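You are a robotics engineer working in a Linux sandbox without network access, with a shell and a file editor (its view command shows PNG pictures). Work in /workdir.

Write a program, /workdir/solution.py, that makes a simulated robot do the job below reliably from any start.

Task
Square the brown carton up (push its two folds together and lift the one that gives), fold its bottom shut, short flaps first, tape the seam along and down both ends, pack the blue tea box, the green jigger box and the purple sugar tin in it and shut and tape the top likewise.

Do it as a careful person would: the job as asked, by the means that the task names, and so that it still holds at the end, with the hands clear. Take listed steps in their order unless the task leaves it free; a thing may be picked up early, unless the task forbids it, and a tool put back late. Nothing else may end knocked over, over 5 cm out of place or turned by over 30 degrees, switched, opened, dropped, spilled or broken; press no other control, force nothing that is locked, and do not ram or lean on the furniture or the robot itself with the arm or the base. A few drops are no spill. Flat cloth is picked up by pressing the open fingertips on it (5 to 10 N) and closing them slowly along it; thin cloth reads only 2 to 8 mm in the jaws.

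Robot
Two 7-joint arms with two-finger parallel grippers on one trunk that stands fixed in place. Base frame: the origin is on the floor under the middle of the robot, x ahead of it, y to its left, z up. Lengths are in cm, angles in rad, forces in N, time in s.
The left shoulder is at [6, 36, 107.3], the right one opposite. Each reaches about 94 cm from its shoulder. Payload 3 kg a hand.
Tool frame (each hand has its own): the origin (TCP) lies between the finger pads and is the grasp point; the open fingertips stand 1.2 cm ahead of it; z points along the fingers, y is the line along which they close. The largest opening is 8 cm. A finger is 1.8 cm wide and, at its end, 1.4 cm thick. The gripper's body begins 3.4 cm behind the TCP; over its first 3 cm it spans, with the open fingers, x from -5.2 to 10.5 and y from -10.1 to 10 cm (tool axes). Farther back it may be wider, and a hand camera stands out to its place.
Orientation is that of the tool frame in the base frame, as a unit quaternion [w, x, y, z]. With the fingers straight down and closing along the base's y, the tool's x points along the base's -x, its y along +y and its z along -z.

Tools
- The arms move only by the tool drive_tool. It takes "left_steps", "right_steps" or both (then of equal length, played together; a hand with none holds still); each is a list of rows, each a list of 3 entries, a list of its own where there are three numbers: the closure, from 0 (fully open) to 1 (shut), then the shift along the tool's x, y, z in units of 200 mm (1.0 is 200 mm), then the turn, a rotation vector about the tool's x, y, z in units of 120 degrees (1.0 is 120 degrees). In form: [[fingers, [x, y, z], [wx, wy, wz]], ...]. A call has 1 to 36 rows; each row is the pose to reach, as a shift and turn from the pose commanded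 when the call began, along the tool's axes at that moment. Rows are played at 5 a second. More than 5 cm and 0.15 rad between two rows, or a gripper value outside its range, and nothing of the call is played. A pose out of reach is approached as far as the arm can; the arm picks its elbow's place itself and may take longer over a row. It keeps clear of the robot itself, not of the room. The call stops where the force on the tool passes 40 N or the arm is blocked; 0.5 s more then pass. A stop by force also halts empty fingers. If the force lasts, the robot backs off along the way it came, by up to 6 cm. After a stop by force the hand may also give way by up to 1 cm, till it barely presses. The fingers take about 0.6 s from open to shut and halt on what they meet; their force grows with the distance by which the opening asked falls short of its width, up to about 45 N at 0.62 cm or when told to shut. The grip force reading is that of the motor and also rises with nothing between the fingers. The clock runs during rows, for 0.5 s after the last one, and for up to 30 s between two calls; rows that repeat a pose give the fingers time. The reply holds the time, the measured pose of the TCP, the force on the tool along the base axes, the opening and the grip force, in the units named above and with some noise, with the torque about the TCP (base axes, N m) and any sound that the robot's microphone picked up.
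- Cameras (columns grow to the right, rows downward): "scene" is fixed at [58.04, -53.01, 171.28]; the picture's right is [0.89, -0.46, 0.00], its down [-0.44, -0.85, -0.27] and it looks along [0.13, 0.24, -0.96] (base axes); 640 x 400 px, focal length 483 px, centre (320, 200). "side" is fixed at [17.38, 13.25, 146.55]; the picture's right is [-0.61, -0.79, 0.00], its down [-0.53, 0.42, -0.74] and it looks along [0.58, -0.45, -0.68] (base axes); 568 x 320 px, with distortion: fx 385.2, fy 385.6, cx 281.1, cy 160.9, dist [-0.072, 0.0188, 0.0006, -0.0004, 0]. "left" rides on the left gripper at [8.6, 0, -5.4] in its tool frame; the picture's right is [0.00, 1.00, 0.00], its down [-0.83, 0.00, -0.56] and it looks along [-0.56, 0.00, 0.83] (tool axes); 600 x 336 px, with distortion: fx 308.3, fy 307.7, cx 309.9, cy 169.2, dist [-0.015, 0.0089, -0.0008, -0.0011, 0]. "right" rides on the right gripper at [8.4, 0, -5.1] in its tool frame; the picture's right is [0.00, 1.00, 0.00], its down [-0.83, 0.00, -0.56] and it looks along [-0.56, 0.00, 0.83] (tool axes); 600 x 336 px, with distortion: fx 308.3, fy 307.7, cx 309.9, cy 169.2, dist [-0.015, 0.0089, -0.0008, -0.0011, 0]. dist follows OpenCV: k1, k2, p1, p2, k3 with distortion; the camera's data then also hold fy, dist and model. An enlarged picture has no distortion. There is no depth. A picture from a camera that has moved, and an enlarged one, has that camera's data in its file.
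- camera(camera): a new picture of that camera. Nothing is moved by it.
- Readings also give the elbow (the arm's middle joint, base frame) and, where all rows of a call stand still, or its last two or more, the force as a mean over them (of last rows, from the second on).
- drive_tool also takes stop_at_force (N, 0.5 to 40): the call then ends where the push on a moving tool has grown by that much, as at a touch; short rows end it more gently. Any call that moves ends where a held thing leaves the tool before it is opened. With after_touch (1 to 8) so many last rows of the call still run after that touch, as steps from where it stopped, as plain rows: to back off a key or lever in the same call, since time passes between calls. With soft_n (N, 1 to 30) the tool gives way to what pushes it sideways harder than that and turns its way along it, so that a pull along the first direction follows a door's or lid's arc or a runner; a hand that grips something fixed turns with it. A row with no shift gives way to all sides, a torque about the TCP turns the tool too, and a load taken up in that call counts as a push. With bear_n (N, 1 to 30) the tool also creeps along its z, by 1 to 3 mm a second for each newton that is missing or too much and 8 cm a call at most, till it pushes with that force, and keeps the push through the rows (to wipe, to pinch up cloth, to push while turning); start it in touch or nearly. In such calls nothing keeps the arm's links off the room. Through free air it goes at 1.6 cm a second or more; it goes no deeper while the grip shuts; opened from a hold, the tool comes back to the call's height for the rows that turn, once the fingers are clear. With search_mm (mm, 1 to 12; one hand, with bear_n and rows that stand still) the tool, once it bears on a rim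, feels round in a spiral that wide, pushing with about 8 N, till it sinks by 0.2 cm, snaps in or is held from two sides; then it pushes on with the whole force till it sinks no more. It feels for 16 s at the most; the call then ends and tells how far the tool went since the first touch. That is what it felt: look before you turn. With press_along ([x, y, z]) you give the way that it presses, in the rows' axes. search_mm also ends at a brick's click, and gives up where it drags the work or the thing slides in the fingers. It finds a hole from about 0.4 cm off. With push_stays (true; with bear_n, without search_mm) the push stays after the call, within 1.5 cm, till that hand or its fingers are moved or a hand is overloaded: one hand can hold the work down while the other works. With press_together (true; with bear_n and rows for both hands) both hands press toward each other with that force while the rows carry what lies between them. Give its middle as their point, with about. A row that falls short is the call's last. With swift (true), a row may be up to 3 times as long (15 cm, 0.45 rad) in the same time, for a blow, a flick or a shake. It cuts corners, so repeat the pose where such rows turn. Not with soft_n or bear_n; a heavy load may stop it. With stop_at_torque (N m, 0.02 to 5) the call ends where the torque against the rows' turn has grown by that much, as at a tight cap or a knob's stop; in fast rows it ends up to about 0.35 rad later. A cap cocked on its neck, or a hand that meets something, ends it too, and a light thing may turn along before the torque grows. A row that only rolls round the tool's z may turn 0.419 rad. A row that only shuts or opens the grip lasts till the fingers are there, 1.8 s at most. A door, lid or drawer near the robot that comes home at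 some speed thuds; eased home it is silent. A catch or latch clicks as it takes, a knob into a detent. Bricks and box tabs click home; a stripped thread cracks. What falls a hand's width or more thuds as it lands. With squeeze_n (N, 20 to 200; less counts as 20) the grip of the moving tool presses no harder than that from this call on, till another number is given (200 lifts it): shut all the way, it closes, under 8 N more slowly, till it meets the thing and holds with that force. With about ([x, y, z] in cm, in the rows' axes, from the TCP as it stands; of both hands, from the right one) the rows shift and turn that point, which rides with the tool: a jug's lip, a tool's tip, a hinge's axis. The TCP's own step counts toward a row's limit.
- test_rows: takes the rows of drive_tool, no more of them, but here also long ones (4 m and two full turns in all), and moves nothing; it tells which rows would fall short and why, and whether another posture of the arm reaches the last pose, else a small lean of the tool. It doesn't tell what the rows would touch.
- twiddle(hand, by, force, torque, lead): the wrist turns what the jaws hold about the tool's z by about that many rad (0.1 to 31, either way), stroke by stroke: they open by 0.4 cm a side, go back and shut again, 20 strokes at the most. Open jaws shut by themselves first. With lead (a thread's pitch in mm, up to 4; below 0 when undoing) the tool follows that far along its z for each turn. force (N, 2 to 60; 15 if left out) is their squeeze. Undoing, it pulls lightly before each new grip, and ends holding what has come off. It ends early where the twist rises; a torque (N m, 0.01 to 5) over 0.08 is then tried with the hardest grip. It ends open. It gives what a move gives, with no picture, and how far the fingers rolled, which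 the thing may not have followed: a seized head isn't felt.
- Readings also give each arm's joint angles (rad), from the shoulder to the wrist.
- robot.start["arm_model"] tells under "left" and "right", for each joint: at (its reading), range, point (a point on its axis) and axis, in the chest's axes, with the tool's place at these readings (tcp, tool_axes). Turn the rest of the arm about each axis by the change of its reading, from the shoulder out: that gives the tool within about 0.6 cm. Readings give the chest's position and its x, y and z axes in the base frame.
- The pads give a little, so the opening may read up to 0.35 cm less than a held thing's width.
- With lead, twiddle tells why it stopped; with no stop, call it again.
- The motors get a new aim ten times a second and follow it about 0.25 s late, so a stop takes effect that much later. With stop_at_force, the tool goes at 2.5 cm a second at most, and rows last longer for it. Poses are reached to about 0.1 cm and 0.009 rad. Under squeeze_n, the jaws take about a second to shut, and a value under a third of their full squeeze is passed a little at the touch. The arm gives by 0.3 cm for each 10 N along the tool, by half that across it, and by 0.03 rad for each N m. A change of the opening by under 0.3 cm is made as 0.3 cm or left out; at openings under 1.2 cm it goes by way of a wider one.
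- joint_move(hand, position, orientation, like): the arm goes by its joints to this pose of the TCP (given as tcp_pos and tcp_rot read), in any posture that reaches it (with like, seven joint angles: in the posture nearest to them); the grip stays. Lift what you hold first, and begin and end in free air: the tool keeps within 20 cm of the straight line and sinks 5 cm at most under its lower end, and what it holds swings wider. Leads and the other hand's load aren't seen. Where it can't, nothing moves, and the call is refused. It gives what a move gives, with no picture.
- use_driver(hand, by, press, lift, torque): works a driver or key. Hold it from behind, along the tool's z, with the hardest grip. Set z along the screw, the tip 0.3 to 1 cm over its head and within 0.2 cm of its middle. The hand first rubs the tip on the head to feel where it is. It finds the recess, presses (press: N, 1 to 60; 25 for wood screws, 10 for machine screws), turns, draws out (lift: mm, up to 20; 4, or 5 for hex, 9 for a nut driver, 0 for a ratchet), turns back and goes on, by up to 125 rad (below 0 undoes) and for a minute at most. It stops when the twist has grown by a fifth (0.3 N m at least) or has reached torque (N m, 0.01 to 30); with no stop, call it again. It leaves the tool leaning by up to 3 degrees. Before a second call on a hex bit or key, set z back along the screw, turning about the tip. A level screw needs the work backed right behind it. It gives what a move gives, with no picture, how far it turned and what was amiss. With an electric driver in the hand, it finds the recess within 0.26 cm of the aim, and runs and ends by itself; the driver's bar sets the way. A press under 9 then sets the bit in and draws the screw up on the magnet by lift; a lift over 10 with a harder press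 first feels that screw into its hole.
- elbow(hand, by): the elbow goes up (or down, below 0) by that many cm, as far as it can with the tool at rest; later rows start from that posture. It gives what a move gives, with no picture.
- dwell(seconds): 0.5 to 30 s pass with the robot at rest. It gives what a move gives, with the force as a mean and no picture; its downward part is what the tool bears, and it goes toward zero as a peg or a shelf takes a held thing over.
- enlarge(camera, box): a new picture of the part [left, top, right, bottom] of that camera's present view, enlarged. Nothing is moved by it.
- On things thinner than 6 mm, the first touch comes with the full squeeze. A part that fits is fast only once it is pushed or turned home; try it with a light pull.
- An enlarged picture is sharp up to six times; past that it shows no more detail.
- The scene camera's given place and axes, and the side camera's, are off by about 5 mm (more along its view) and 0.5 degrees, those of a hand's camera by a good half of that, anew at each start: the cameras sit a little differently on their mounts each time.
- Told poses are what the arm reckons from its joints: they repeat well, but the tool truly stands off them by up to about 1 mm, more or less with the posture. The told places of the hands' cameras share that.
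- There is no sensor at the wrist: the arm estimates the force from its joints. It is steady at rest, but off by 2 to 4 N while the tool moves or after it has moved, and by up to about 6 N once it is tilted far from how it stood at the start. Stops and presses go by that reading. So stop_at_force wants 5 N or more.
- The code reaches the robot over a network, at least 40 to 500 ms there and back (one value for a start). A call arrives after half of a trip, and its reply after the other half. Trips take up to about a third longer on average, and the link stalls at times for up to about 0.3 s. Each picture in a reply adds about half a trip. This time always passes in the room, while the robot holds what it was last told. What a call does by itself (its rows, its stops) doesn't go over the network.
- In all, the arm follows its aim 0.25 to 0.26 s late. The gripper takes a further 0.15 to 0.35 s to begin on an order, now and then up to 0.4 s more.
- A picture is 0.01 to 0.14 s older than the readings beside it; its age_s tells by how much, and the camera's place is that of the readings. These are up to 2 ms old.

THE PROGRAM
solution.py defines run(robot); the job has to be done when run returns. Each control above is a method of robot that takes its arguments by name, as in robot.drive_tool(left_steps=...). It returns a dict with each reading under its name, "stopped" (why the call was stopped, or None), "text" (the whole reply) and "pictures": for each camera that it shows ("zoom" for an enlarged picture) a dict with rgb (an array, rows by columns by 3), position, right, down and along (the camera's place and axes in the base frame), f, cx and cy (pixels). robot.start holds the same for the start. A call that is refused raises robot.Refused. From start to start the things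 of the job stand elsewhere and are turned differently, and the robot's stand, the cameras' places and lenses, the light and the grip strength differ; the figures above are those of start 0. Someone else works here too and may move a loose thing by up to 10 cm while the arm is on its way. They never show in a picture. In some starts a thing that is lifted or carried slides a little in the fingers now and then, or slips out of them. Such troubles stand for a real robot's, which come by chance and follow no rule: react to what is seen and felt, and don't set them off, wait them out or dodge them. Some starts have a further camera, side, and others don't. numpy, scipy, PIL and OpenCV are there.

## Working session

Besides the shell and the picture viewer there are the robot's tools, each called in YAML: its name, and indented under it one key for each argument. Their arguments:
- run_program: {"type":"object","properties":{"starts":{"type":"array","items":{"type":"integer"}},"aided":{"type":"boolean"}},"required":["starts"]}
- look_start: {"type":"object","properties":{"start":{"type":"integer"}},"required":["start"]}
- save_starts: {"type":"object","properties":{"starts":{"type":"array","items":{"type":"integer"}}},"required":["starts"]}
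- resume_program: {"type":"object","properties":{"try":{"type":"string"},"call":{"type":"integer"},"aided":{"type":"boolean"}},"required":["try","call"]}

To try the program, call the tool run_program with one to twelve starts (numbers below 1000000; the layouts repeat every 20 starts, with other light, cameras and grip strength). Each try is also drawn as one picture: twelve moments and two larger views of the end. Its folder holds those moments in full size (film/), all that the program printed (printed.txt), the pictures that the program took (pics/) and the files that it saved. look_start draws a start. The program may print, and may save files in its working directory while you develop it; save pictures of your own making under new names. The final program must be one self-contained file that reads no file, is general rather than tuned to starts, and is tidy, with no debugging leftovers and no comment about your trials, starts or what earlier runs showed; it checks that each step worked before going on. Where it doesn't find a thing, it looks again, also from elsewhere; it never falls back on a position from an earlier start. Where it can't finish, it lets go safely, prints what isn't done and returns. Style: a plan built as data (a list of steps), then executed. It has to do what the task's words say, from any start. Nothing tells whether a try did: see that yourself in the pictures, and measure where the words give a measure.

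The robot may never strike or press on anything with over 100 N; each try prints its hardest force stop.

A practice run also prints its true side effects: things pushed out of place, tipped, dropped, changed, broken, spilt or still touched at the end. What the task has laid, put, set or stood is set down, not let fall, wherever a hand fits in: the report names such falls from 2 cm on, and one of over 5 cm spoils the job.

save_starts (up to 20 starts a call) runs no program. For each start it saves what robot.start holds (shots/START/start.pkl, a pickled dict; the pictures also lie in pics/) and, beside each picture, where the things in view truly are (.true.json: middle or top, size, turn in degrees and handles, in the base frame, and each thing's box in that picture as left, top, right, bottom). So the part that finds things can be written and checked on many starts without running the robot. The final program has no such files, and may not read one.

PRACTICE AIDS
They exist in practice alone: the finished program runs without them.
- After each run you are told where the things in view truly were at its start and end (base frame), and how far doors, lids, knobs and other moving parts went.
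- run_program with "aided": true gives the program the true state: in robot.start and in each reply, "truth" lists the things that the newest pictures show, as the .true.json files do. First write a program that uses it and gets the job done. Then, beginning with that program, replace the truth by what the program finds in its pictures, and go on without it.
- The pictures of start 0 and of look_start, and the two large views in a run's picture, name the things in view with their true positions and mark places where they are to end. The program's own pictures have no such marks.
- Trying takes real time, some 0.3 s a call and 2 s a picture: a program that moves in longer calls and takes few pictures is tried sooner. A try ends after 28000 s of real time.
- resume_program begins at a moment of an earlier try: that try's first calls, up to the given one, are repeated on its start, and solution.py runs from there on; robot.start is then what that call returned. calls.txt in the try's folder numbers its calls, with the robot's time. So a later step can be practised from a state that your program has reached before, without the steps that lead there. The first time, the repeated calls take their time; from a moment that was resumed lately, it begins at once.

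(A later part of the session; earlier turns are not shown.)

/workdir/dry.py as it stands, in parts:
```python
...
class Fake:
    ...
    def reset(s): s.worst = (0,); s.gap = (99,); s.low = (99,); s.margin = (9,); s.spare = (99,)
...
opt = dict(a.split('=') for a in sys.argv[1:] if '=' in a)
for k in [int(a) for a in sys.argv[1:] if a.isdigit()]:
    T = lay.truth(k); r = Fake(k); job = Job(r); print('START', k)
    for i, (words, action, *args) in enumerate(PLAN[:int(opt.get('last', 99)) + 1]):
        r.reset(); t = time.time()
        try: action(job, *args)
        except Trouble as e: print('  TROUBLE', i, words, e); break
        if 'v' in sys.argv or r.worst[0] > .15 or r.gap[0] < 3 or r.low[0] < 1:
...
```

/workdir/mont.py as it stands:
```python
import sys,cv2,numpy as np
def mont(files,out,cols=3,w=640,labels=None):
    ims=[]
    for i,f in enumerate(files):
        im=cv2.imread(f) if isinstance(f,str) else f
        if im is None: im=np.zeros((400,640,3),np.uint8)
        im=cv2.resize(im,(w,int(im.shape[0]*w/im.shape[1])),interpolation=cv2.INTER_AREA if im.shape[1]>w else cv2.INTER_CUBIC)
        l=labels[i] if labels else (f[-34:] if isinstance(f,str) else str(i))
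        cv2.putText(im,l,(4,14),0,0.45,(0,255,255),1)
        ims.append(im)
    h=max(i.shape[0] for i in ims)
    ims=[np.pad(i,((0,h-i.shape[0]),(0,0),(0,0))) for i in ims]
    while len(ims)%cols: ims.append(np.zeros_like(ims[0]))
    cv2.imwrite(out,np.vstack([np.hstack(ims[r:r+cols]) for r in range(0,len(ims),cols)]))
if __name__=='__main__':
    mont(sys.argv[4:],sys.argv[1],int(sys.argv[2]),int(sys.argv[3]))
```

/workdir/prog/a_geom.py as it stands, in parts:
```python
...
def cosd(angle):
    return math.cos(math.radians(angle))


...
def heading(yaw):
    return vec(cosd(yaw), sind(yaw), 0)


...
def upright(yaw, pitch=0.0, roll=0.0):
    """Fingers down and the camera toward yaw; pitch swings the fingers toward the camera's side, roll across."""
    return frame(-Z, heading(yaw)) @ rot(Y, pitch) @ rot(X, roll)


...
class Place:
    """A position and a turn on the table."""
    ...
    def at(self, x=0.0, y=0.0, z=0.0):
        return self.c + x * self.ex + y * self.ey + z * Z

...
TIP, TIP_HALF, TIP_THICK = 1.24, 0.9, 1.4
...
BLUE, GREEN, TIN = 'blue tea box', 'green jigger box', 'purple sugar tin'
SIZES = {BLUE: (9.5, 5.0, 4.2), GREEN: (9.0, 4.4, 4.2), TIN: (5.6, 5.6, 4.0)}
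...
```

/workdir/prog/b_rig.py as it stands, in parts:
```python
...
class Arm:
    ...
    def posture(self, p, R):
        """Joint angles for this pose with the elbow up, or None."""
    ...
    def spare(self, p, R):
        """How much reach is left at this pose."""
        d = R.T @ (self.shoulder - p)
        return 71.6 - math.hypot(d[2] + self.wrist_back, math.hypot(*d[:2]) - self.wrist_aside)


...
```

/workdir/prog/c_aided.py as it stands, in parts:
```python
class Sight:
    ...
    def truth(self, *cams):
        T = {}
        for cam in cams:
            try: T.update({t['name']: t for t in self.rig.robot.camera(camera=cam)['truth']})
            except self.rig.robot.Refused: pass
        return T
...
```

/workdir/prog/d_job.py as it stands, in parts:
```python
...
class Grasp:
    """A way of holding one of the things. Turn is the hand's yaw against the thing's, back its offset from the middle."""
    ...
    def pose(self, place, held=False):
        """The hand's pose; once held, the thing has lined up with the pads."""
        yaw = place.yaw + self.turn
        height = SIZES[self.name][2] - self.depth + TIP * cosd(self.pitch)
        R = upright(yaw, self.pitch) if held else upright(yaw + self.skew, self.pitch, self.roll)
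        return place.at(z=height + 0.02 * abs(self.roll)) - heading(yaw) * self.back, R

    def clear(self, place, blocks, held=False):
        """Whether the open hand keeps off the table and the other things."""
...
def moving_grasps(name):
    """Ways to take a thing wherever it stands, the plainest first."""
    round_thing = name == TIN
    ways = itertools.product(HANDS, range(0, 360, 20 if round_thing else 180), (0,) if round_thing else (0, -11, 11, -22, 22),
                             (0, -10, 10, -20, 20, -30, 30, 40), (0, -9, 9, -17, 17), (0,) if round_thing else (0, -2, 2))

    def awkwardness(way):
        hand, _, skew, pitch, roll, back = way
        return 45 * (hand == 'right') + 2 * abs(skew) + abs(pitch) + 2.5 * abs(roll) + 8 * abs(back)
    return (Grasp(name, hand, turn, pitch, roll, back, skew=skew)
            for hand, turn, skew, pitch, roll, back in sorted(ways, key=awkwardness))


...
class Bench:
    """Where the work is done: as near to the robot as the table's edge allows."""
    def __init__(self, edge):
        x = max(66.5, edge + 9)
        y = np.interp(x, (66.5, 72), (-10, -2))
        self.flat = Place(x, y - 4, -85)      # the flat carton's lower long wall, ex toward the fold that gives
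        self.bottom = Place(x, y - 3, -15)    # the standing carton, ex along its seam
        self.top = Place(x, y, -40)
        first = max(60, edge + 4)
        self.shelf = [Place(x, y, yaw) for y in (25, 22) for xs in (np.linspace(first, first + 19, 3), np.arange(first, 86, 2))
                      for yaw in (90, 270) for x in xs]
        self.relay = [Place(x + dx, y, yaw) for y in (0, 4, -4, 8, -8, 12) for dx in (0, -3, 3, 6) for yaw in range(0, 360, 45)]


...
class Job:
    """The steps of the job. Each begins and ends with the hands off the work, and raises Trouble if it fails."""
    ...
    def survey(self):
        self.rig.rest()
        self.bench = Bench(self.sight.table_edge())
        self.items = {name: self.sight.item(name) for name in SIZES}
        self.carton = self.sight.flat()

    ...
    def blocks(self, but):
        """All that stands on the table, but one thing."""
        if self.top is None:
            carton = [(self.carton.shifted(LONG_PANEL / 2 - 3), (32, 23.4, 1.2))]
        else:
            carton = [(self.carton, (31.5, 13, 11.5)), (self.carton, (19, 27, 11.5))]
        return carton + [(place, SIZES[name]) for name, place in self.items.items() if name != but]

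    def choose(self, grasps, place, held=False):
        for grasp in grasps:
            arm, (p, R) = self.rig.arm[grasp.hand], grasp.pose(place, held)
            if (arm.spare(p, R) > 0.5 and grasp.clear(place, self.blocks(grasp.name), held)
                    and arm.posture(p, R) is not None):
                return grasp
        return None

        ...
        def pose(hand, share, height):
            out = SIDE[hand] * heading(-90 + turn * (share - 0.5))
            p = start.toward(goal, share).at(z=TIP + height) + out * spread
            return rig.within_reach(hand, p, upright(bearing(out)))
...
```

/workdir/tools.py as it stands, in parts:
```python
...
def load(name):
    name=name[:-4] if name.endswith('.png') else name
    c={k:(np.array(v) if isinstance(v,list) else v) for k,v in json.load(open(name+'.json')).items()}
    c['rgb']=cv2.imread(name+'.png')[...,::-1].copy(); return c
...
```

```bash
cd /workdir; python3 - <<'EOF'
d=open('dry.py').read()
d=d.replace("for k in [int(a)","""if 'top' in opt:
    init0 = Bench.__init__
    def init(s, edge):
        init0(s, edge); v = [float(a) for a in opt['top'].split(',')]; s.top = Place(s.top.c[0], v[1] if len(v) > 1 else s.top.c[1], v[0])
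    Bench.__init__ = init
for k in [int(a)""")
d=d.replace("        r.reset(); t = time.time()\n","        r.reset(); t = time.time()\n        if i == 2 and 'skip' in opt: pass\n")
open('dry.py','w').write(d)
EOF
for e in 52 63; do for t in -15 -22 -30; do (echo "edge $e top $t"; python3 dry.py 7 v edge=$e top=$t | grep -E "^  (1[2378]|2[01]) |TROUBLE" | sed 's/low.*margin/margin/' | cut -c1-200) > v/o_$t.txt & done; wait; cat v/o_-15.txt v/o_-22.txt v/o_-30.txt; done
```

```text
edge 52 top -15
  12 bend the top's long flaps out: miss - gap (0.3, [397, 468]) margin (0.52, 'left', 'q4', [397, 468]) spare (10.7, 'left', [397, 468]) 0s
  13 bend the top's short flaps out: miss - gap (2.8, [397, 468]) margin (0.77, 'right', 'q2', [469]) spare (4.1, 'right', [469]) 0s
  17 fold the top's short flaps: miss - gap (2.6, [417]) margin (0.5, 'right', 'q4', [397, 408, 416]) spare (0.6, 'right', [397, 408, 416]) 0s
  18 fold the top's long flaps: miss - gap (2.5, [435]) margin (0.79, 'right', 'q4', [398, 408, 430]) spare (5.7, 'right', [397, 408, 430]) 0s
  20 tape the top: miss - gap (1.4, [579]) margin (0.23, 'right', 'q4', [558, 586]) spare (7.9, 'right', [558, 572]) 0s
  21 put the tape gun back again: miss - gap (23.7, [540]) margin (0.47, 'right', 'q4', [544]) spare (3.8, 'right', [544]) 0s
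edge 52 top -22
  12 bend the top's long flaps out: miss - gap (0.3, [397, 468]) margin (0.52, 'left', 'q4', [397, 468]) spare (9.5, 'left', [397, 468]) 0s
  13 bend the top's short flaps out: miss - gap (3.0, [397, 468]) margin (0.79, 'right', 'q4', [397, 468]) spare (5.3, 'right', [469]) 0s
  17 fold the top's short flaps: miss - gap (2.6, [417]) margin (0.49, 'right', 'q4', [397, 408, 416]) spare (2.1, 'right', [397, 408, 416]) 0s
  18 fold the top's long flaps: miss - gap (2.5, [435]) margin (0.74, 'right', 'q4', [398, 408, 430]) spare (6.8, 'right', [397, 408, 430]) 0s
  20 tape the top: miss - gap (1.4, [579]) margin (0.29, 'right', 'q4', [558, 586]) spare (6.7, 'left', [589]) 0s
  21 put the tape gun back again: miss - gap (23.5, [540]) margin (0.47, 'right', 'q4', [544]) spare (3.8, 'right', [544]) 0s
edge 52 top -30
  12 bend the top's long flaps out: miss - gap (0.3, [397, 468]) margin (0.52, 'left', 'q4', [397, 468]) spare (7.8, 'left', [403, 472]) 0s
  13 bend the top's short flaps out: miss - gap (3.2, [397, 468]) margin (0.74, 'right', 'q4', [397, 468]) spare (6.9, 'right', [469]) 0s
  17 fold the top's short flaps: miss - gap (2.6, [417]) margin (0.49, 'right', 'q4', [397, 408, 416]) spare (3.9, 'right', [397, 408, 416]) 0s
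  18 fold the top's long flaps: miss - gap (2.5, [435]) margin (0.64, 'right', 'q6', [435]) spare (7.7, 'left', [397, 408, 430]) 0s
  20 tape the top: miss - gap (1.4, [579]) margin (0.04, 'right', 'q5', [558, 586]) spare (2.1, 'left', [589]) 0s
  21 put the tape gun back again: miss - gap (23.1, [540]) margin (0.47, 'right', 'q4', [544]) spare (1.3, 'left', [544]) 0s
edge 63 top -15
  TROUBLE 1 set the things aside the things are still in the way
edge 63 top -22
  TROUBLE 1 set the things aside the things are still in the way
edge 63 top -30
  TROUBLE 1 set the things aside the things are still in the way
```

```bash
cd /workdir; cat > t1.py <<'EOF'
import sys; sys.argv=['x']
exec(open('/workdir/dry.py').read())
k=15; T=lay.truth(k); r=Fake(k); job=Job(r); job.survey()
pl=job.items[GREEN]; print(pl, job.rig.arm['right'].shoulder, job.rig.arm['right'].wrist_back, job.rig.arm['right'].wrist_aside)
del job.items[BLUE], job.items[TIN]
res=[]
for g in moving_grasps(GREEN):
    p,R=g.pose(pl); a=job.rig.arm[g.hand]
    res.append((round(a.spare(p,R),1), bool(g.clear(pl,job.blocks(GREEN))), g.hand,g.turn,g.skew,g.pitch,g.roll,g.back, g,p,R))
res.sort(key=lambda t:-t[0])
n=0
for t in res:
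    if t[1]: print(t[:8], job.rig.arm[t[2]].posture(t[9],t[10]) is not None); n+=1
    if n>12: break
print([t[:8] for t in res[:3]])
EOF
python3 t1.py
```

```text
(88.00, -5.90, 106.0 deg) [  6.01 -36.01 107.3 ] 20.69999999999999 8.801164695652497
(0.1, True, 'right', 0, -22, 40, -17, 0) True
(0.1, True, 'right', 0, -22, 40, -17, 2) True
(-0.2, True, 'right', 0, -22, 30, -17, 0) True
(-0.2, True, 'right', 0, -22, 30, -17, 2) True
(-0.3, True, 'right', 180, -22, -30, 17, 2) True
(-0.7, True, 'right', 0, 22, -30, -17, 2) False
(-0.8, True, 'right', 0, -22, 20, -17, 0) False
(-0.8, True, 'right', 180, -22, -20, 17, 0) False
(-0.8, True, 'right', 0, -22, 20, -17, 2) False
(-0.8, True, 'right', 180, -22, -20, 17, -2) False
(-0.8, True, 'right', 180, 22, 40, 17, 0) False
(-0.9, True, 'right', 0, 22, -30, -17, 0) False
(-0.9, True, 'right', 180, 22, 30, 17, 0) False
[(0.1, True, 'right', 0, -22, 40, -17, 0), (0.1, False, 'right', 0, -22, 40, -17, -2), (0.1, True, 'right', 0, -22, 40, -17, 2)]
```

```bash
cd /workdir; python3 - <<'EOF'
s=open('prog/d_job.py').read()
s=s.replace("(0, -10, 10, -20, 20, -30, 30, 40), (0, -9, 9, -17, 17), (0,) if round_thing else (0, -2, 2))","(0, -10, 10, -20, 20, -30, 30, 40, 48), (0, -9, 9, -17, 17), (0,) if round_thing else (0, -2, 2, 3))")
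s=s.replace("first = max(60, edge + 4)","first = max(60, edge + 3.5)").replace("np.linspace(first, first + 19, 3), np.arange(first, 86, 2)","np.linspace(first, min(first + 20, 84.5), 3), np.arange(first, 86, 1.5)")
open('prog/d_job.py','w').write(s)
EOF
cat > t1.py <<'EOF'
import sys; sys.argv=['x']
exec(open('/workdir/dry.py').read())
k=15; T=lay.truth(k); r=Fake(k); job=Job(r); job.survey()
job.carton=Place(0,0,0)
for name in (GREEN,TIN):
  for x,y in ((86,-6),(88,-6),(88,0),(90,0),(90,8),(90,-12),(92,8),(94,15)):
    out=[]
    for yaw in (range(0,180,22) if name==GREEN else [0]):
        job.items={name:Place(x,y,yaw)}
        g=job.choose(moving_grasps(name),job.items[name])
        out.append('%s s%d p%d r%d b%d'%(g.hand[0],g.skew,g.pitch,g.roll,g.back) if g else 'NONE')
    print(x,y,' | '.join(out))
EOF
time python3 t1.py
```

```text
86 -6 l s0 p48 r0 b3 | r s0 p10 r0 b3 | r s0 p-20 r0 b-2 | r s0 p30 r0 b2 | r s0 p20 r-17 b0 | l s0 p40 r17 b3 | l s0 p48 r0 b3 | l s0 p40 r0 b3 | l s0 p40 r0 b3
88 -6 r s0 p20 r0 b3 | r s0 p20 r0 b3 | r s0 p-30 r0 b-2 | r s0 p40 r0 b3 | r s0 p40 r-17 b3 | NONE | r s0 p40 r17 b3 | r s0 p40 r0 b3 | r s0 p20 r0 b3
88 0 l s0 p40 r0 b3 | l s0 p48 r-9 b3 | r s0 p48 r0 b2 | r s0 p40 r-9 b3 | r s-22 p48 r-17 b3 | l s0 p48 r9 b3 | l s0 p48 r0 b2 | l s0 p30 r0 b3 | l s0 p40 r0 b2
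90 0 NONE | r s0 p48 r0 b3 | r s0 p48 r-17 b3 | NONE | NONE | NONE | NONE | l s0 p48 r0 b3 | l s0 p48 r-9 b3
90 8 l s0 p30 r0 b2 | l s0 p40 r0 b3 | l s-11 p30 r-17 b3 | NONE | l s22 p40 r17 b3 | l s11 p48 r0 b3 | l s0 p40 r0 b3 | l s0 p-30 r0 b-2 | l s0 p-30 r0 b-2
90 -12 r s0 p20 r0 b3 | r s0 p20 r0 b3 | r s0 p-30 r0 b-2 | r s0 p30 r-9 b2 | r s-22 p-30 r17 b0 | NONE | r s0 p-30 r-17 b-2 | r s0 p40 r0 b2 | r s0 p20 r0 b3
92 8 l s0 p40 r0 b3 | l s0 p40 r-17 b3 | NONE | NONE | NONE | NONE | l s11 p48 r0 b3 | l s11 p40 r0 b3 | l s0 p40 r0 b3
94 15 l s0 p40 r0 b3 | l s-11 p48 r0 b3 | NONE | NONE | NONE | NONE | l s11 p48 r0 b3 | l s11 p40 r0 b3 | l s0 p40 r0 b3
86 -6 r s0 p30 r0 b0
88 -6 r s0 p40 r0 b0
88 0 NONE
90 0 NONE
90 8 NONE
90 -12 r s0 p40 r0 b0
92 8 NONE
94 15 NONE
real	0m7.258s
user	0m7.423s
sys	0m0.024s
```

```bash
cd /workdir; cat > t1.py <<'EOF'
import sys; sys.argv=['x']
exec(open('/workdir/dry.py').read())
k=18; T=lay.truth(k); r=Fake(k); job=Job(r); job.survey()
job.carton=Place(0,0,0)
pl=Place(90.4,8.1,0); job.items={TIN:pl}
a=job.rig.arm['left']; print(np.round(a.low,2),np.round(a.high,2))
for turn in (-20,-40,160):
  for pitch in (30,40,48,55,62,70):
    g=Grasp(TIN,'left',turn,pitch if turn<100 else -pitch); p,R=g.pose(pl); q=a.posture(p,R)
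    print(turn,pitch,round(a.spare(p,R),1),g.clear(pl,[]),None if q is None else np.round(q,2), np.round(p,1))
EOF
time python3 t1.py; python3 dry.py $(seq 0 19) last=1 | cut -c1-150 | grep -v "calls\|aside: miss - "
```

```text
[-2.86 -1.73 -2.86  0.1  -2.86 -0.58 -3.65] [2.86 1.73 2.86 3.04 2.86 3.12 2.08]
-20 30 -1.3 True None [90.4  8.1 76.9]
-20 40 -0.2 True [ 0.32  1.53  0.    0.59  0.06  0.32 -3.22] [90.4  8.1 76.7]
-20 48 0.0 True [ 0.33  1.53  0.    0.67  0.15  0.1  -3.3 ] [90.4  8.1 76.6]
-20 55 -0.2 False None [90.4  8.1 76.5]
-20 62 -0.9 False None [90.4  8.1 76.4]
-20 70 -2.1 False None [90.4  8.1 76.2]
-40 30 -1.8 True None [90.4  8.1 76.9]
-40 40 -0.6 True None [90.4  8.1 76.7]
-40 48 -0.2 True None [90.4  8.1 76.6]
-40 55 -0.0 False [0.34 1.58 0.   0.51 1.18 0.32 1.77] [90.4  8.1 76.5]
-40 62 -0.1 False None [90.4  8.1 76.4]
-40 70 -0.1 False None [90.4  8.1 76.2]
160 30 -1.3 True None [90.4  8.1 76.9]
160 40 -0.2 False [ 0.32  1.53  0.    0.59  0.06  0.32 -0.08] [90.4  8.1 76.7]
160 48 0.0 False [ 0.33  1.54  0.    0.67  0.14  0.1  -0.16] [90.4  8.1 76.6]
160 55 -0.2 False None [90.4  8.1 76.5]
160 62 -0.9 False None [90.4  8.1 76.4]
160 70 -2.1 False None [90.4  8.1 76.2]
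START 0
     take green jigger box (68.70, 5.00, -145.0 deg) left turn 0 skew 0 pitch 0 roll 0 back 0 -> (60.00, 25.00, 90.0 deg)
     take blue tea box (61.90, -17.60, 49.0 deg) left turn 0 skew 0 pitch 0 roll 0 back 0 -> (70.00, 25.00, 90.0 deg)
     take purple sugar tin (86.60, -13.10, 0.0 deg) right turn 0 skew 0 pitch 20 roll 0 back 0 -> (66.50, 0.00, 0.0 deg)
     take purple sugar tin (66.50, 0.00, 0.0 deg) left turn 0 skew 0 pitch 0 roll 0 back 0 -> (80.00, 25.00, 90.0 deg)
START 1
     take blue tea box (85.30, 4.40, 180.0 deg) left turn 0 skew 0 pitch -20 roll 0 back -2 -> (60.00, 25.00, 90.0 deg)
     take purple sugar tin (57.90, -9.80, 0.0 deg) left turn 0 skew 0 pitch 0 roll 0 back 0 -> (70.00, 25.00, 90.0 deg)
     take green jigger box (80.60, -7.70, 87.0 deg) right turn 0 skew 0 pitch 10 roll 0 back 0 -> (66.50, 0.00, 0.0 deg)
     take green jigger box (66.50, 0.00, 0.0 deg) left turn 0 skew 0 pitch 0 roll 0 back 0 -> (80.00, 25.00, 90.0 deg)
START 2
     take blue tea box (86.30, 6.50, -134.0 deg) left turn 180 skew 0 pitch 20 roll -17 back 0 -> (61.50, 25.00, -90.0 deg)
     take green jigger box (74.10, 1.00, -15.0 deg) left turn 0 skew 0 pitch 0 roll 0 back 0 -> (71.50, 25.00, 90.0 deg)
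     take purple sugar tin (88.20, -6.20, 0.0 deg) right turn 0 skew 0 pitch 40 roll 0 back 0 -> (67.00, 0.00, 0.0 deg)
     take purple sugar tin (67.00, 0.00, 0.0 deg) left turn 0 skew 0 pitch 0 roll 0 back 0 -> (81.50, 25.00, 90.0 deg)
START 3
     take green jigger box (66.60, 7.40, 47.0 deg) left turn 0 skew 0 pitch 0 roll 0 back 0 -> (60.00, 25.00, 90.0 deg)
     take purple sugar tin (77.00, 0.70, 0.0 deg) left turn 0 skew 0 pitch 10 roll 0 back 0 -> (70.00, 25.00, 90.0 deg)
     take blue tea box (59.20, -7.50, -88.0 deg) left turn 180 skew 0 pitch 0 roll 0 back 0 -> (80.00, 25.00, -90.0 deg)
START 4
     take green jigger box (76.90, 7.60, -71.0 deg) left turn 180 skew 0 pitch 0 roll 0 back 0 -> (60.00, 25.00, -90.0 deg)
     take blue tea box (64.00, 3.10, -93.0 deg) left turn 180 skew 0 pitch 0 roll 0 back 0 -> (70.00, 25.00, -90.0 deg)
     take purple sugar tin (87.80, 2.70, 0.0 deg) left turn 340 skew 0 pitch 48 roll 0 back 0 -> (84.00, 22.00, -70.0 deg)
START 5
     take purple sugar tin (80.10, -0.30, 0.0 deg) left turn 0 skew 0 pitch 20 roll 0 back 0 -> (60.00, 25.00, 90.0 deg)
     take blue tea box (65.90, -5.70, 112.0 deg) left turn 0 skew 0 pitch 0 roll 0 back 0 -> (70.00, 25.00, 90.0 deg)
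     take green jigger box (86.40, -13.10, -57.0 deg) right turn 0 skew 0 pitch 0 roll 17 back 0 -> (66.50, 0.00, 0.0 deg)
     take green jigger box (66.50, 0.00, 0.0 deg) left turn 0 skew 0 pitch 0 roll 0 back 0 -> (80.00, 25.00, 90.0 deg)
START 6
     take green jigger box (68.10, 13.10, 0.0 deg) left turn 0 skew 0 pitch 0 roll 0 back 0 -> (61.00, 25.00, 90.0 deg)
     take blue tea box (81.90, 7.10, -48.0 deg) left turn 180 skew 0 pitch -10 roll 0 back 0 -> (71.00, 25.00, -90.0 deg)
     take purple sugar tin (78.80, -9.40, 0.0 deg) left turn 0 skew 0 pitch 30 roll 0 back 0 -> (81.00, 22.00, 90.0 deg)
START 7
     take green jigger box (76.80, 15.20, 19.0 deg) left turn 0 skew 0 pitch 0 roll 0 back 0 -> (60.00, 25.00, 90.0 deg)
     take purple sugar tin (66.30, 5.70, 0.0 deg) left turn 0 skew 0 pitch 0 roll 0 back 0 -> (70.00, 25.00, 90.0 deg)
     take blue tea box (75.60, -5.80, 95.0 deg) left turn 0 skew 0 pitch -20 roll 0 back 0 -> (80.00, 25.00, 90.0 deg)
START 8
     take blue tea box (60.10, 6.90, 59.0 deg) left turn 0 skew 0 pitch 0 roll 0 back 0 -> (60.00, 25.00, 90.0 deg)
     take green jigger box (87.50, 4.10, -60.0 deg) left turn 0 skew 0 pitch 40 roll 0 back 2 -> (70.00, 25.00, 90.0 deg)
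     take purple sugar tin (73.90, -13.90, 0.0 deg) left turn 120 skew 0 pitch -20 roll 0 back 0 -> (80.00, 25.00, -30.0 deg)
START 9
     take green jigger box (67.50, -0.20, -151.0 deg) left turn 0 skew 0 pitch 0 roll 0 back 0 -> (60.00, 25.00, 90.0 deg)
     take purple sugar tin (82.30, -6.50, 0.0 deg) left turn 0 skew 0 pitch 40 roll 0 back 0 -> (80.00, 25.00, 90.0 deg)
     take blue tea box (68.40, -9.80, -13.0 deg) left turn 0 skew 0 pitch 0 roll 0 back 0 -> (70.00, 25.00, 90.0 deg)
START 10
     take green jigger box (61.20, 5.90, 152.0 deg) left turn 0 skew 0 pitch 0 roll 0 back 0 -> (60.00, 25.00, 90.0 deg)
     take purple sugar tin (71.80, 0.60, 0.0 deg) left turn 0 skew 0 pitch 0 roll 0 back 0 -> (70.00, 25.00, 90.0 deg)
     take blue tea box (60.30, -14.80, -72.0 deg) left turn 180 skew 0 pitch 0 roll 0 back 0 -> (80.00, 25.00, -90.0 deg)
START 11
     take green jigger box (72.60, 16.70, -67.0 deg) left turn 180 skew 0 pitch 0 roll 0 back 0 -> (60.00, 25.00, -90.0 deg)
     take purple sugar tin (83.60, 6.40, 0.0 deg) left turn 0 skew 0 pitch 20 roll 0 back 0 -> (70.00, 25.00, 90.0 deg)
     take blue tea box (66.30, -1.50, 49.0 deg) left turn 0 skew 0 pitch 0 roll 0 back 0 -> (80.00, 25.00, 90.0 deg)
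START 12
     take blue tea box (68.30, 6.90, -61.0 deg) left turn 180 skew 0 pitch 0 roll 0 back 0 -> (60.00, 25.00, -90.0 deg)
     take green jigger box (66.30, -5.20, 23.0 deg) left turn 0 skew 0 pitch 0 roll 0 back 0 -> (70.00, 25.00, 90.0 deg)
     take purple sugar tin (79.60, -5.40, 0.0 deg) left turn 140 skew 0 pitch -20 roll 0 back 0 -> (80.00, 25.00, -50.0 deg)
START 13
     take purple sugar tin (87.50, 18.50, 0.0 deg) left turn 0 skew 0 pitch 20 roll 0 back 0 -> (61.00, 25.00, 90.0 deg)
     take green jigger box (73.20, 10.20, -4.0 deg) left turn 0 skew 0 pitch 0 roll 0 back 0 -> (71.00, 25.00, 90.0 deg)
     take blue tea box (85.70, -0.50, 37.0 deg) right turn 0 skew 0 pitch 20 roll 0 back 3 -> (66.50, 0.00, 0.0 deg)
     take blue tea box (66.50, 0.00, 0.0 deg) left turn 0 skew 0 pitch 0 roll 0 back 0 -> (81.00, 25.00, 90.0 deg)
START 14
     take green jigger box (66.50, -1.20, 180.0 deg) left turn 0 skew 0 pitch 0 roll 0 back 0 -> (60.00, 25.00, 90.0 deg)
     take blue tea box (80.70, -2.60, 165.0 deg) left turn 0 skew 0 pitch -20 roll 0 back 0 -> (70.00, 25.00, 90.0 deg)
     take purple sugar tin (68.00, -11.10, 0.0 deg) left turn 0 skew 0 pitch 0 roll 0 back 0 -> (80.00, 25.00, 90.0 deg)
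START 15
     take purple sugar tin (81.10, 13.50, 0.0 deg) left turn 0 skew 0 pitch 0 roll 0 back 0 -> (66.00, 25.00, 90.0 deg)
     take blue tea box (77.00, -6.00, -69.0 deg) left turn 180 skew 0 pitch -20 roll 0 back 0 -> (75.25, 25.00, -90.0 deg)
  TROUBLE 1 set the things aside no hand can get at the green jigger box
START 16
     take purple sugar tin (74.80, 11.90, 0.0 deg) left turn 0 skew 0 pitch 0 roll 0 back 0 -> (60.50, 25.00, 90.0 deg)
     take blue tea box (63.90, 11.60, 11.0 deg) left turn 0 skew 0 pitch 0 roll 0 back 0 -> (70.50, 25.00, 90.0 deg)
     take green jigger box (75.20, 1.60, -7.0 deg) left turn 0 skew 0 pitch 0 roll 0 back 0 -> (80.50, 25.00, 90.0 deg)
START 17
     take blue tea box (70.40, 6.10, -34.0 deg) left turn 0 skew 0 pitch 0 roll 0 back 0 -> (60.00, 25.00, 90.0 deg)
     take purple sugar tin (81.10, 4.30, 0.0 deg) left turn 0 skew 0 pitch 10 roll 0 back 0 -> (70.00, 25.00, 90.0 deg)
     take green jigger box (67.00, -6.30, -176.0 deg) left turn 0 skew 0 pitch 0 roll 0 back 0 -> (80.00, 25.00, 90.0 deg)
START 18
     take blue tea box (57.20, 2.20, -108.0 deg) left turn 0 skew 0 pitch 0 roll 0 back 0 -> (60.00, 25.00, 90.0 deg)
     take green jigger box (71.30, -1.70, 124.0 deg) left turn 0 skew 0 pitch 0 roll 0 back 0 -> (70.00, 25.00, 90.0 deg)
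  TROUBLE 1 set the things aside no hand can get at the purple sugar tin
START 19
     take blue tea box (64.10, 7.80, 117.0 deg) left turn 0 skew 0 pitch 0 roll 0 back 0 -> (60.00, 25.00, 90.0 deg)
     take purple sugar tin (89.50, 7.00, 0.0 deg) left turn 340 skew 0 pitch 48 roll 0 back 0 -> (80.00, 25.00, -70.0 deg)
     take green jigger box (76.00, 5.70, 40.0 deg) left turn 0 skew 0 pitch 0 roll 0 back 0 -> (70.00, 25.00, 90.0 deg)
real	0m0.613s
user	0m0.768s
sys	0m0.036s
```

save_starts:
  starts: [20,21,22,23,24,25,26,27,28,29,30,31,32,33,34,35,36,37,38,39]

```text
shots/20: start.pkl, pics/000_scene.true.json, pics/000_right.true.json, pics/000_left.true.json, pics/000_side.true.json
shots/21: start.pkl, pics/000_scene.true.json, pics/000_right.true.json, pics/000_left.true.json, pics/000_side.true.json
shots/22: start.pkl, pics/000_scene.true.json, pics/000_right.true.json, pics/000_left.true.json, pics/000_side.true.json
shots/23: start.pkl, pics/000_scene.true.json, pics/000_right.true.json, pics/000_left.true.json, pics/000_side.true.json
shots/24: start.pkl, pics/000_scene.true.json, pics/000_right.true.json, pics/000_left.true.json, pics/000_side.true.json
shots/25: start.pkl, pics/000_scene.true.json, pics/000_right.true.json, pics/000_left.true.json, pics/000_side.true.json
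shots/26: start.pkl, pics/000_scene.true.json, pics/000_right.true.json, pics/000_left.true.json, pics/000_side.true.json
shots/27: start.pkl, pics/000_scene.true.json, pics/000_right.true.json, pics/000_left.true.json, pics/000_side.true.json
shots/28: start.pkl, pics/000_scene.true.json, pics/000_right.true.json, pics/000_left.true.json, pics/000_side.true.json
shots/29: start.pkl, pics/000_scene.true.json, pics/000_right.true.json, pics/000_left.true.json, pics/000_side.true.json
shots/30: start.pkl, pics/000_scene.true.json, pics/000_right.true.json, pics/000_left.true.json, pics/000_side.true.json
shots/31: start.pkl, pics/000_scene.true.json, pics/000_right.true.json, pics/000_left.true.json, pics/000_side.true.json
shots/32: start.pkl, pics/000_scene.true.json, pics/000_right.true.json, pics/000_left.true.json, pics/000_side.true.json
shots/33: start.pkl, pics/000_scene.true.json, pics/000_right.true.json, pics/000_left.true.json, pics/000_side.true.json
shots/34: start.pkl, pics/000_scene.true.json, pics/000_right.true.json, pics/000_left.true.json, pics/000_side.true.json
shots/35: start.pkl, pics/000_scene.true.json, pics/000_right.true.json, pics/000_left.true.json, pics/000_side.true.json
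shots/36: start.pkl, pics/000_scene.true.json, pics/000_right.true.json, pics/000_left.true.json, pics/000_side.true.json
shots/37: start.pkl, pics/000_scene.true.json, pics/000_right.true.json, pics/000_left.true.json, pics/000_side.true.json
shots/38: start.pkl, pics/000_scene.true.json, pics/000_right.true.json, pics/000_left.true.json, pics/000_side.true.json
shots/39: start.pkl, pics/000_scene.true.json, pics/000_right.true.json, pics/000_left.true.json, pics/000_side.true.json
```

```bash
cd /workdir; python3 - <<'EOF'
import lay, pickle, numpy as np
for k in (15,35,18,38,2,22,7,27,11,31,0,20):
    T=lay.truth(k); S=pickle.load(open('shots/%d/start.pkl'%k,'rb'))
    print(k, [(n[:5],t['centre'],t['yaw']) for n,t in T.items() if n in ('brown carton','blue tea box','green jigger box','purple sugar tin','teal tape gun')], S['chest position'], np.round(S['pictures']['scene']['position'],0), S['left_tcp_pos'], S['right_tcp_pos'])
EOF
python3 mont.py v/m.png 3 640 shots/{22,27,35,26,31,38}/pics/000_scene.png
```

```text
15 [('brown', [73.8, -23.4, 74.2], -97.0), ('blue ', [77.0, -6.0, 76.1], -69.0), ('green', [88.0, -5.9, 76.1], 106.0), ('purpl', [81.1, 13.5, 76.0], -109.0)] [0.01, -0.01, 107.3] [ 62. -17. 174.] [57.59, 18.46, 102.48] [51.64, -31.44, 102.43]
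35 [('brown', [73.8, -23.4, 74.2], -97.0), ('blue ', [77.0, -6.1, 76.1], -69.0), ('green', [88.0, -5.9, 76.1], 106.0), ('purpl', [81.1, 13.5, 76.0], -109.0)] [-0.0, -0.01, 107.31] [ 63. -21. 174.] [62.13, 14.22, 102.35] [56.48, -40.5, 105.89]
18 [('brown', [67.6, -22.3, 74.2], -81.0), ('blue ', [57.2, 2.2, 76.1], -108.0), ('green', [71.3, -1.7, 76.1], 124.0), ('purpl', [90.4, 8.1, 76.0], 51.0)] [-0.01, 0.0, 107.32] [ 52.  -6. 179.] [51.43, 17.11, 103.98] [49.48, -32.22, 100.14]
38 [('brown', [67.6, -22.3, 74.2], -81.0), ('blue ', [57.2, 2.2, 76.1], -108.0), ('green', [71.3, -1.7, 76.1], 124.0), ('purpl', [90.4, 8.1, 76.0], 51.0)] [0.0, 0.01, 107.29] [ 55. -20. 179.] [58.78, 17.33, 104.57] [51.27, -27.61, 104.8]
2 [('blue ', [86.3, 6.5, 76.1], -134.0), ('green', [74.1, 1.0, 76.1], -15.0), ('purpl', [88.2, -6.2, 76.0], -175.0), ('brown', [67.5, -24.5, 75.0], -83.6598082540901)] [0.0, 0.01, 107.29] [ 48.   6. 196.] [41.56, 58.31, 103.84] [56.98, -35.28, 107.79]
22 [('brown', [67.5, -24.5, 74.2], -83.0), ('blue ', [86.3, 6.5, 76.1], -134.0), ('green', [74.1, 1.0, 76.1], -15.0), ('purpl', [88.2, -6.2, 76.0], -175.0)] [0.01, -0.0, 107.29] [ 57.  -3. 174.] [58.06, 13.03, 101.51] [44.47, -32.37, 101.16]
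7 [('brown', [65.2, -26.4, 74.2], -83.0), ('blue ', [75.6, -5.8, 76.1], 95.0), ('green', [76.8, 15.2, 76.1], 19.0), ('purpl', [66.3, 5.7, 76.0], 93.0)] [0.01, -0.01, 107.3] [ 56. -52. 178.] [47.8, 7.8, 105.37] [51.35, -29.77, 107.94]
27 [('brown', [65.2, -26.4, 74.2], -83.0), ('blue ', [75.6, -5.7, 76.1], 95.0), ('green', [76.8, 15.2, 76.1], 19.0), ('purpl', [66.3, 5.7, 76.0], 94.0)] [0.01, 0.01, 107.29] [ 91. -12. 182.] [59.37, 12.36, 100.19] [54.93, -29.63, 98.5]
11 [('brown', [68.4, -25.7, 74.2], 47.0), ('blue ', [66.3, -1.5, 76.1], 49.0), ('green', [72.6, 16.7, 76.1], -67.0), ('purpl', [83.6, 6.4, 76.0], -66.0), ('teal ', [75.0, -60.1, 76.9], 10.0)] [-0.01, -0.02, 107.28] [ 50. -17. 176.] [53.41, 9.93, 106.89] [56.63, -38.54, 105.56]
31 [('brown', [68.4, -25.7, 74.2], 47.0), ('blue ', [66.3, -1.5, 76.1], 49.0), ('green', [72.6, 16.7, 76.1], -66.0), ('purpl', [83.5, 6.4, 76.0], -66.0)] [-0.0, 0.0, 107.31] [ 55. -40. 172.] [59.22, 13.41, 107.79] [45.51, -28.11, 98.1]
0 [('brown', [75.2, -37.3, 74.2], -153.0), ('blue ', [61.9, -17.6, 76.1], 49.0), ('green', [68.7, 5.0, 76.1], -145.0), ('purpl', [86.6, -13.1, 76.0], 132.0)] [-0.0, 0.0, 107.31] [ 58. -53. 171.] [63.98, 0.03, 106.18] [45.55, -44.73, 101.82]
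20 [('brown', [75.2, -37.3, 74.2], -153.0), ('blue ', [61.9, -17.6, 76.1], 49.0), ('green', [68.7, 5.0, 76.1], -145.0), ('purpl', [86.6, -13.1, 76.0], 132.0)] [0.01, 0.01, 107.31] [ 56. -54. 171.] [59.05, -0.49, 97.65] [47.93, -40.59, 98.79]
```

View /workdir/v/m.png

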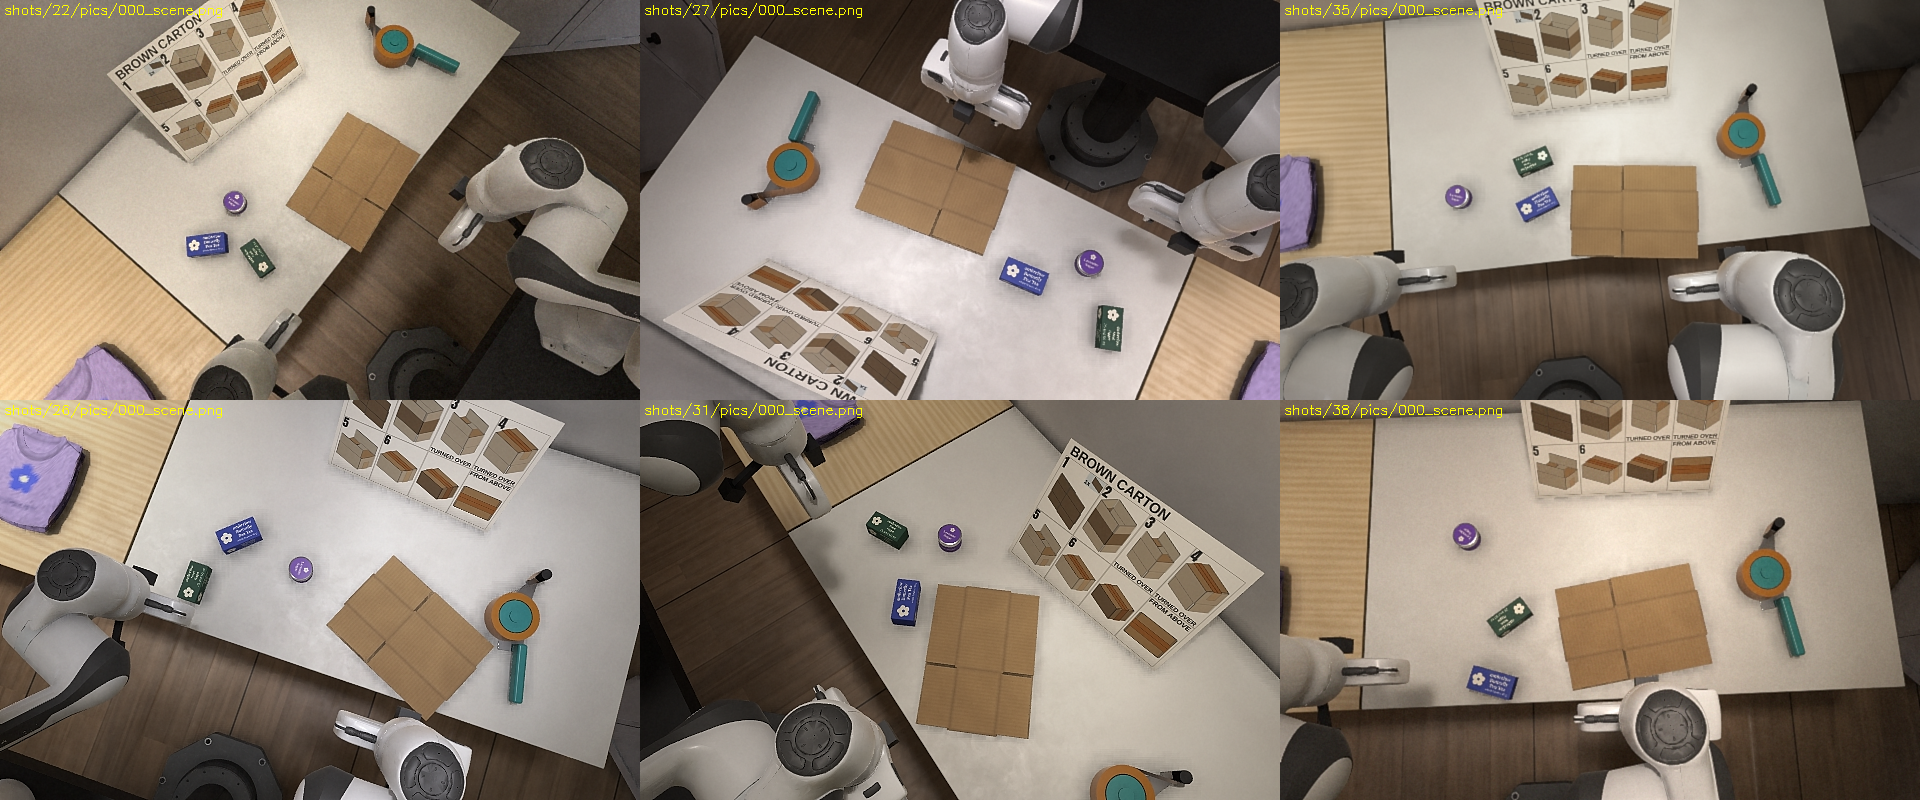

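```bash
cd /workdir; python3 - <<'EOF'
s=open('prog/d_job.py').read()
def rep(a,b,n=1):
    global s
    assert s.count(a)==n,(a,s.count(a))
    s=s.replace(a,b)
rep('''        height = SIZES[self.name][2] - self.depth + TIP * cosd(self.pitch)
        R = upright(yaw, self.pitch) if held else upright(yaw + self.skew, self.pitch, self.roll)
        return place.at(z=height + 0.02 * abs(self.roll)) - heading(yaw) * self.back, R
''','''        p = place.at(z=SIZES[self.name][2] - self.depth + TIP * cosd(self.pitch) + 0.02 * abs(self.roll)) - heading(yaw) * self.back
        if held:
            return p, upright(yaw, self.pitch)
        return p - heading(yaw + 90) * 0.047 * self.roll, upright(yaw + self.skew, self.pitch, self.roll)
''')
rep('''(0,) if round_thing else (0, -2, 2, 3))
''','''(0, 1) if round_thing else (0, -2, 2, 3))
    ways = [way for way in ways if not (round_thing and way[5] and way[3] < 30)]
''')
open('prog/d_job.py','w').write(s)
EOF
python3 dry.py 2 4 15 18 19 last=1 | cut -c1-150 | grep -v "calls\|aside: miss - "; for e in 63; do for t in -15,-2 -22,-2 -22,-8 -30,-8 -22,-14 -40,-2; do (echo "edge $e top $t"; python3 dry.py 7 v edge=$e top=$t | grep -E "^  (1[2378]|2[01]) |TROUBLE" | sed 's/gap.*margin/margin/' | cut -c1-200); done; done
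```

```text
START 2
     take blue tea box (86.30, 6.50, -134.0 deg) left turn 180 skew 0 pitch 10 roll -17 back 0 -> (61.50, 25.00, -90.0 deg)
     take green jigger box (74.10, 1.00, -15.0 deg) left turn 0 skew 0 pitch 0 roll 0 back 0 -> (71.50, 25.00, 90.0 deg)
     take purple sugar tin (88.20, -6.20, 0.0 deg) right turn 0 skew 0 pitch 30 roll 0 back 1 -> (67.00, 0.00, 0.0 deg)
     take purple sugar tin (67.00, 0.00, 0.0 deg) left turn 0 skew 0 pitch 0 roll 0 back 0 -> (81.50, 25.00, 90.0 deg)
START 4
     take green jigger box (76.90, 7.60, -71.0 deg) left turn 180 skew 0 pitch 0 roll 0 back 0 -> (60.00, 25.00, -90.0 deg)
     take blue tea box (64.00, 3.10, -93.0 deg) left turn 180 skew 0 pitch 0 roll 0 back 0 -> (70.00, 25.00, -90.0 deg)
     take purple sugar tin (87.80, 2.70, 0.0 deg) left turn 0 skew 0 pitch 40 roll 0 back 1 -> (80.00, 25.00, 90.0 deg)
START 15
     take purple sugar tin (81.10, 13.50, 0.0 deg) left turn 0 skew 0 pitch 0 roll 0 back 0 -> (66.00, 25.00, 90.0 deg)
     take blue tea box (77.00, -6.00, -69.0 deg) left turn 180 skew 0 pitch -20 roll 0 back 0 -> (75.25, 25.00, -90.0 deg)
     take green jigger box (88.00, -5.90, 106.0 deg) right turn 0 skew -22 pitch 30 roll -17 back 0 -> (71.50, 0.00, 0.0 deg)
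     take green jigger box (71.50, 0.00, 0.0 deg) left turn 0 skew 0 pitch 0 roll 0 back 0 -> (84.50, 25.00, 90.0 deg)
START 18
     take purple sugar tin (90.40, 8.10, 0.0 deg) left turn 340 skew 0 pitch 40 roll 0 back 1 -> (60.00, 25.00, -250.0 deg)
     take blue tea box (57.20, 2.20, -108.0 deg) left turn 0 skew 0 pitch 0 roll 0 back 0 -> (70.00, 25.00, 90.0 deg)
     take green jigger box (71.30, -1.70, 124.0 deg) left turn 0 skew 0 pitch 0 roll 0 back 0 -> (80.00, 25.00, 90.0 deg)
START 19
     take blue tea box (64.10, 7.80, 117.0 deg) left turn 0 skew 0 pitch 0 roll 0 back 0 -> (60.00, 25.00, 90.0 deg)
     take purple sugar tin (89.50, 7.00, 0.0 deg) left turn 0 skew 0 pitch 40 roll 0 back 1 -> (70.00, 25.00, 90.0 deg)
     take green jigger box (76.00, 5.70, 40.0 deg) left turn 0 skew 0 pitch 0 roll 0 back 0 -> (80.00, 25.00, 90.0 deg)
edge 63 top -15,-2
  12 bend the top's long flaps out: miss - margin (0.52, 'left', 'q4', [399, 470]) spare (9.3, 'left', [399, 470]) 0s
  13 bend the top's short flaps out: miss (3.1, 'right', [473], [0.32, 1.19, 0.02, 0.75, -0.0, 1.21, -2.55]) margin (0.03, 'right', 'q4', [406, 474]) spare (-3.5, 'right', [471]) 0s
  17 fold the top's short flaps: miss (26.61, 'right', [399, 410, 418], [-0.15, 1.13, -1.67, 0.13, 1.57, 2.59, -0.37]) margin (0.03, 'right', 'q2', [405, 422]) spare (-6.3, 'right', [400, 410, 418]) 1
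  18 fold the top's long flaps: miss (17.25, 'right', [399, 410, 432], [0.31, 1.42, -1.41, 0.13, 1.57, 1.62, -1.27]) margin (0.03, 'right', 'q4', [399, 410, 432]) spare (4.9, 'right', [399, 410, 432])
  20 tape the top: miss (33.78, 'right', [560, 588], [0.47, 1.7, 0.22, 0.13, 1.49, 1.45, 0.63]) margin (0.03, 'right', 'q3', [560, 592]) spare (1.6, 'right', [560, 574]) 1s
  21 put the tape gun back again: miss (28.63, 'right', [546], [-0.35, 1.11, 1.69, 0.13, -1.57, 2.55, -0.17]) margin (0.03, 'right', 'q3', [542]) spare (3.8, 'right', [546]) 0s
edge 63 top -22,-2
  12 bend the top's long flaps out: miss - margin (0.52, 'left', 'q4', [399, 470]) spare (7.9, 'left', [405, 474]) 0s
  13 bend the top's short flaps out: miss (2.42, 'right', [471], [0.31, 1.29, 0.02, 0.55, -0.0, 1.31, -2.44]) margin (0.36, 'right', 'q4', [405, 474]) spare (-2.2, 'right', [471]) 0s
  17 fold the top's short flaps: miss (4.63, 'right', [400, 410, 418], [0.29, 1.27, 0.0, 0.6, -0.0, 1.26, -2.46]) margin (0.37, 'right', 'q4', [419]) spare (-4.7, 'right', [400, 410, 418]) 0s
  18 fold the top's long flaps: miss - margin (0.75, 'right', 'q6', [437]) spare (3.4, 'right', [399, 410, 432]) 0s
  20 tape the top: miss - margin (0.24, 'right', 'q5', [560, 588]) spare (2.3, 'left', [591]) 0s
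  21 put the tape gun back again: miss - margin (0.47, 'right', 'q4', [546]) spare (1.6, 'left', [546]) 0s
edge 63 top -22,-8
  12 bend the top's long flaps out: miss - margin (0.53, 'left', 'q4', [399, 470]) spare (5.6, 'left', [399, 470]) 0s
  13 bend the top's short flaps out: miss - margin (0.36, 'right', 'q4', [471]) spare (-0.5, 'right', [471]) 0s
     take blue tea box (84.50, 25.00, 90.0 deg) left turn 180 skew 0 pitch 15 roll 0 back 2.3   TROUBLE 14 pack the blue tea box the left arm does not reach there
edge 63 top -30,-8
  12 bend the top's long flaps out: miss - margin (0.53, 'left', 'q4', [399, 470]) spare (3.8, 'left', [405, 474]) 0s
  13 bend the top's short flaps out: miss - margin (0.61, 'right', 'q2', [471]) spare (1.1, 'right', [471]) 0s
     take blue tea box (84.50, 25.00, 90.0 deg) left turn 180 skew 0 pitch 15 roll 0 back 2.3   TROUBLE 14 pack the blue tea box the left arm does not reach there
edge 63 top -22,-14
  12 bend the top's long flaps out: miss - margin (0.53, 'left', 'q4', [399, 470]) spare (2.8, 'left', [399, 470]) 0s
  13 bend the top's short flaps out: miss - margin (0.58, 'right', 'q2', [471]) spare (0.8, 'right', [471]) 0s
     take blue tea box (84.50, 25.00, 90.0 deg) left turn 180 skew 0 pitch 15 roll 0 back 2.3   TROUBLE 14 pack the blue tea box the left arm does not reach there
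edge 63 top -40,-2
  12 bend the top's long flaps out: miss - margin (0.53, 'left', 'q4', [399, 470]) spare (3.6, 'left', [405, 474]) 0s
  13 bend the top's short flaps out: miss - margin (0.65, 'right', 'q2', [471]) spare (1.9, 'right', [471]) 0s
  17 fold the top's short flaps: miss - margin (0.49, 'right', 'q2', [400, 410, 418]) spare (0.0, 'right', [400, 410, 418]) 0s
  18 fold the top's long flaps: miss - margin (0.43, 'right', 'q6', [437]) spare (2.4, 'left', [437]) 0s
  20 tape the top: miss (7.34, 'left', [591], [0.06, 1.31, 0.4, 0.28, -0.04, 1.76, 1.09]) margin (0.03, 'right', 'q5', [560, 565, 586]) spare (-7.7, 'left', [591]) 0s
  21 put the tape gun back again: miss (6.23, 'left', [546], [0.05, 1.3, 0.41, 0.28, -0.04, 1.77, 1.1]) margin (0.18, 'left', 'q4', [546]) spare (-6.5, 'left', [546]) 0s
```

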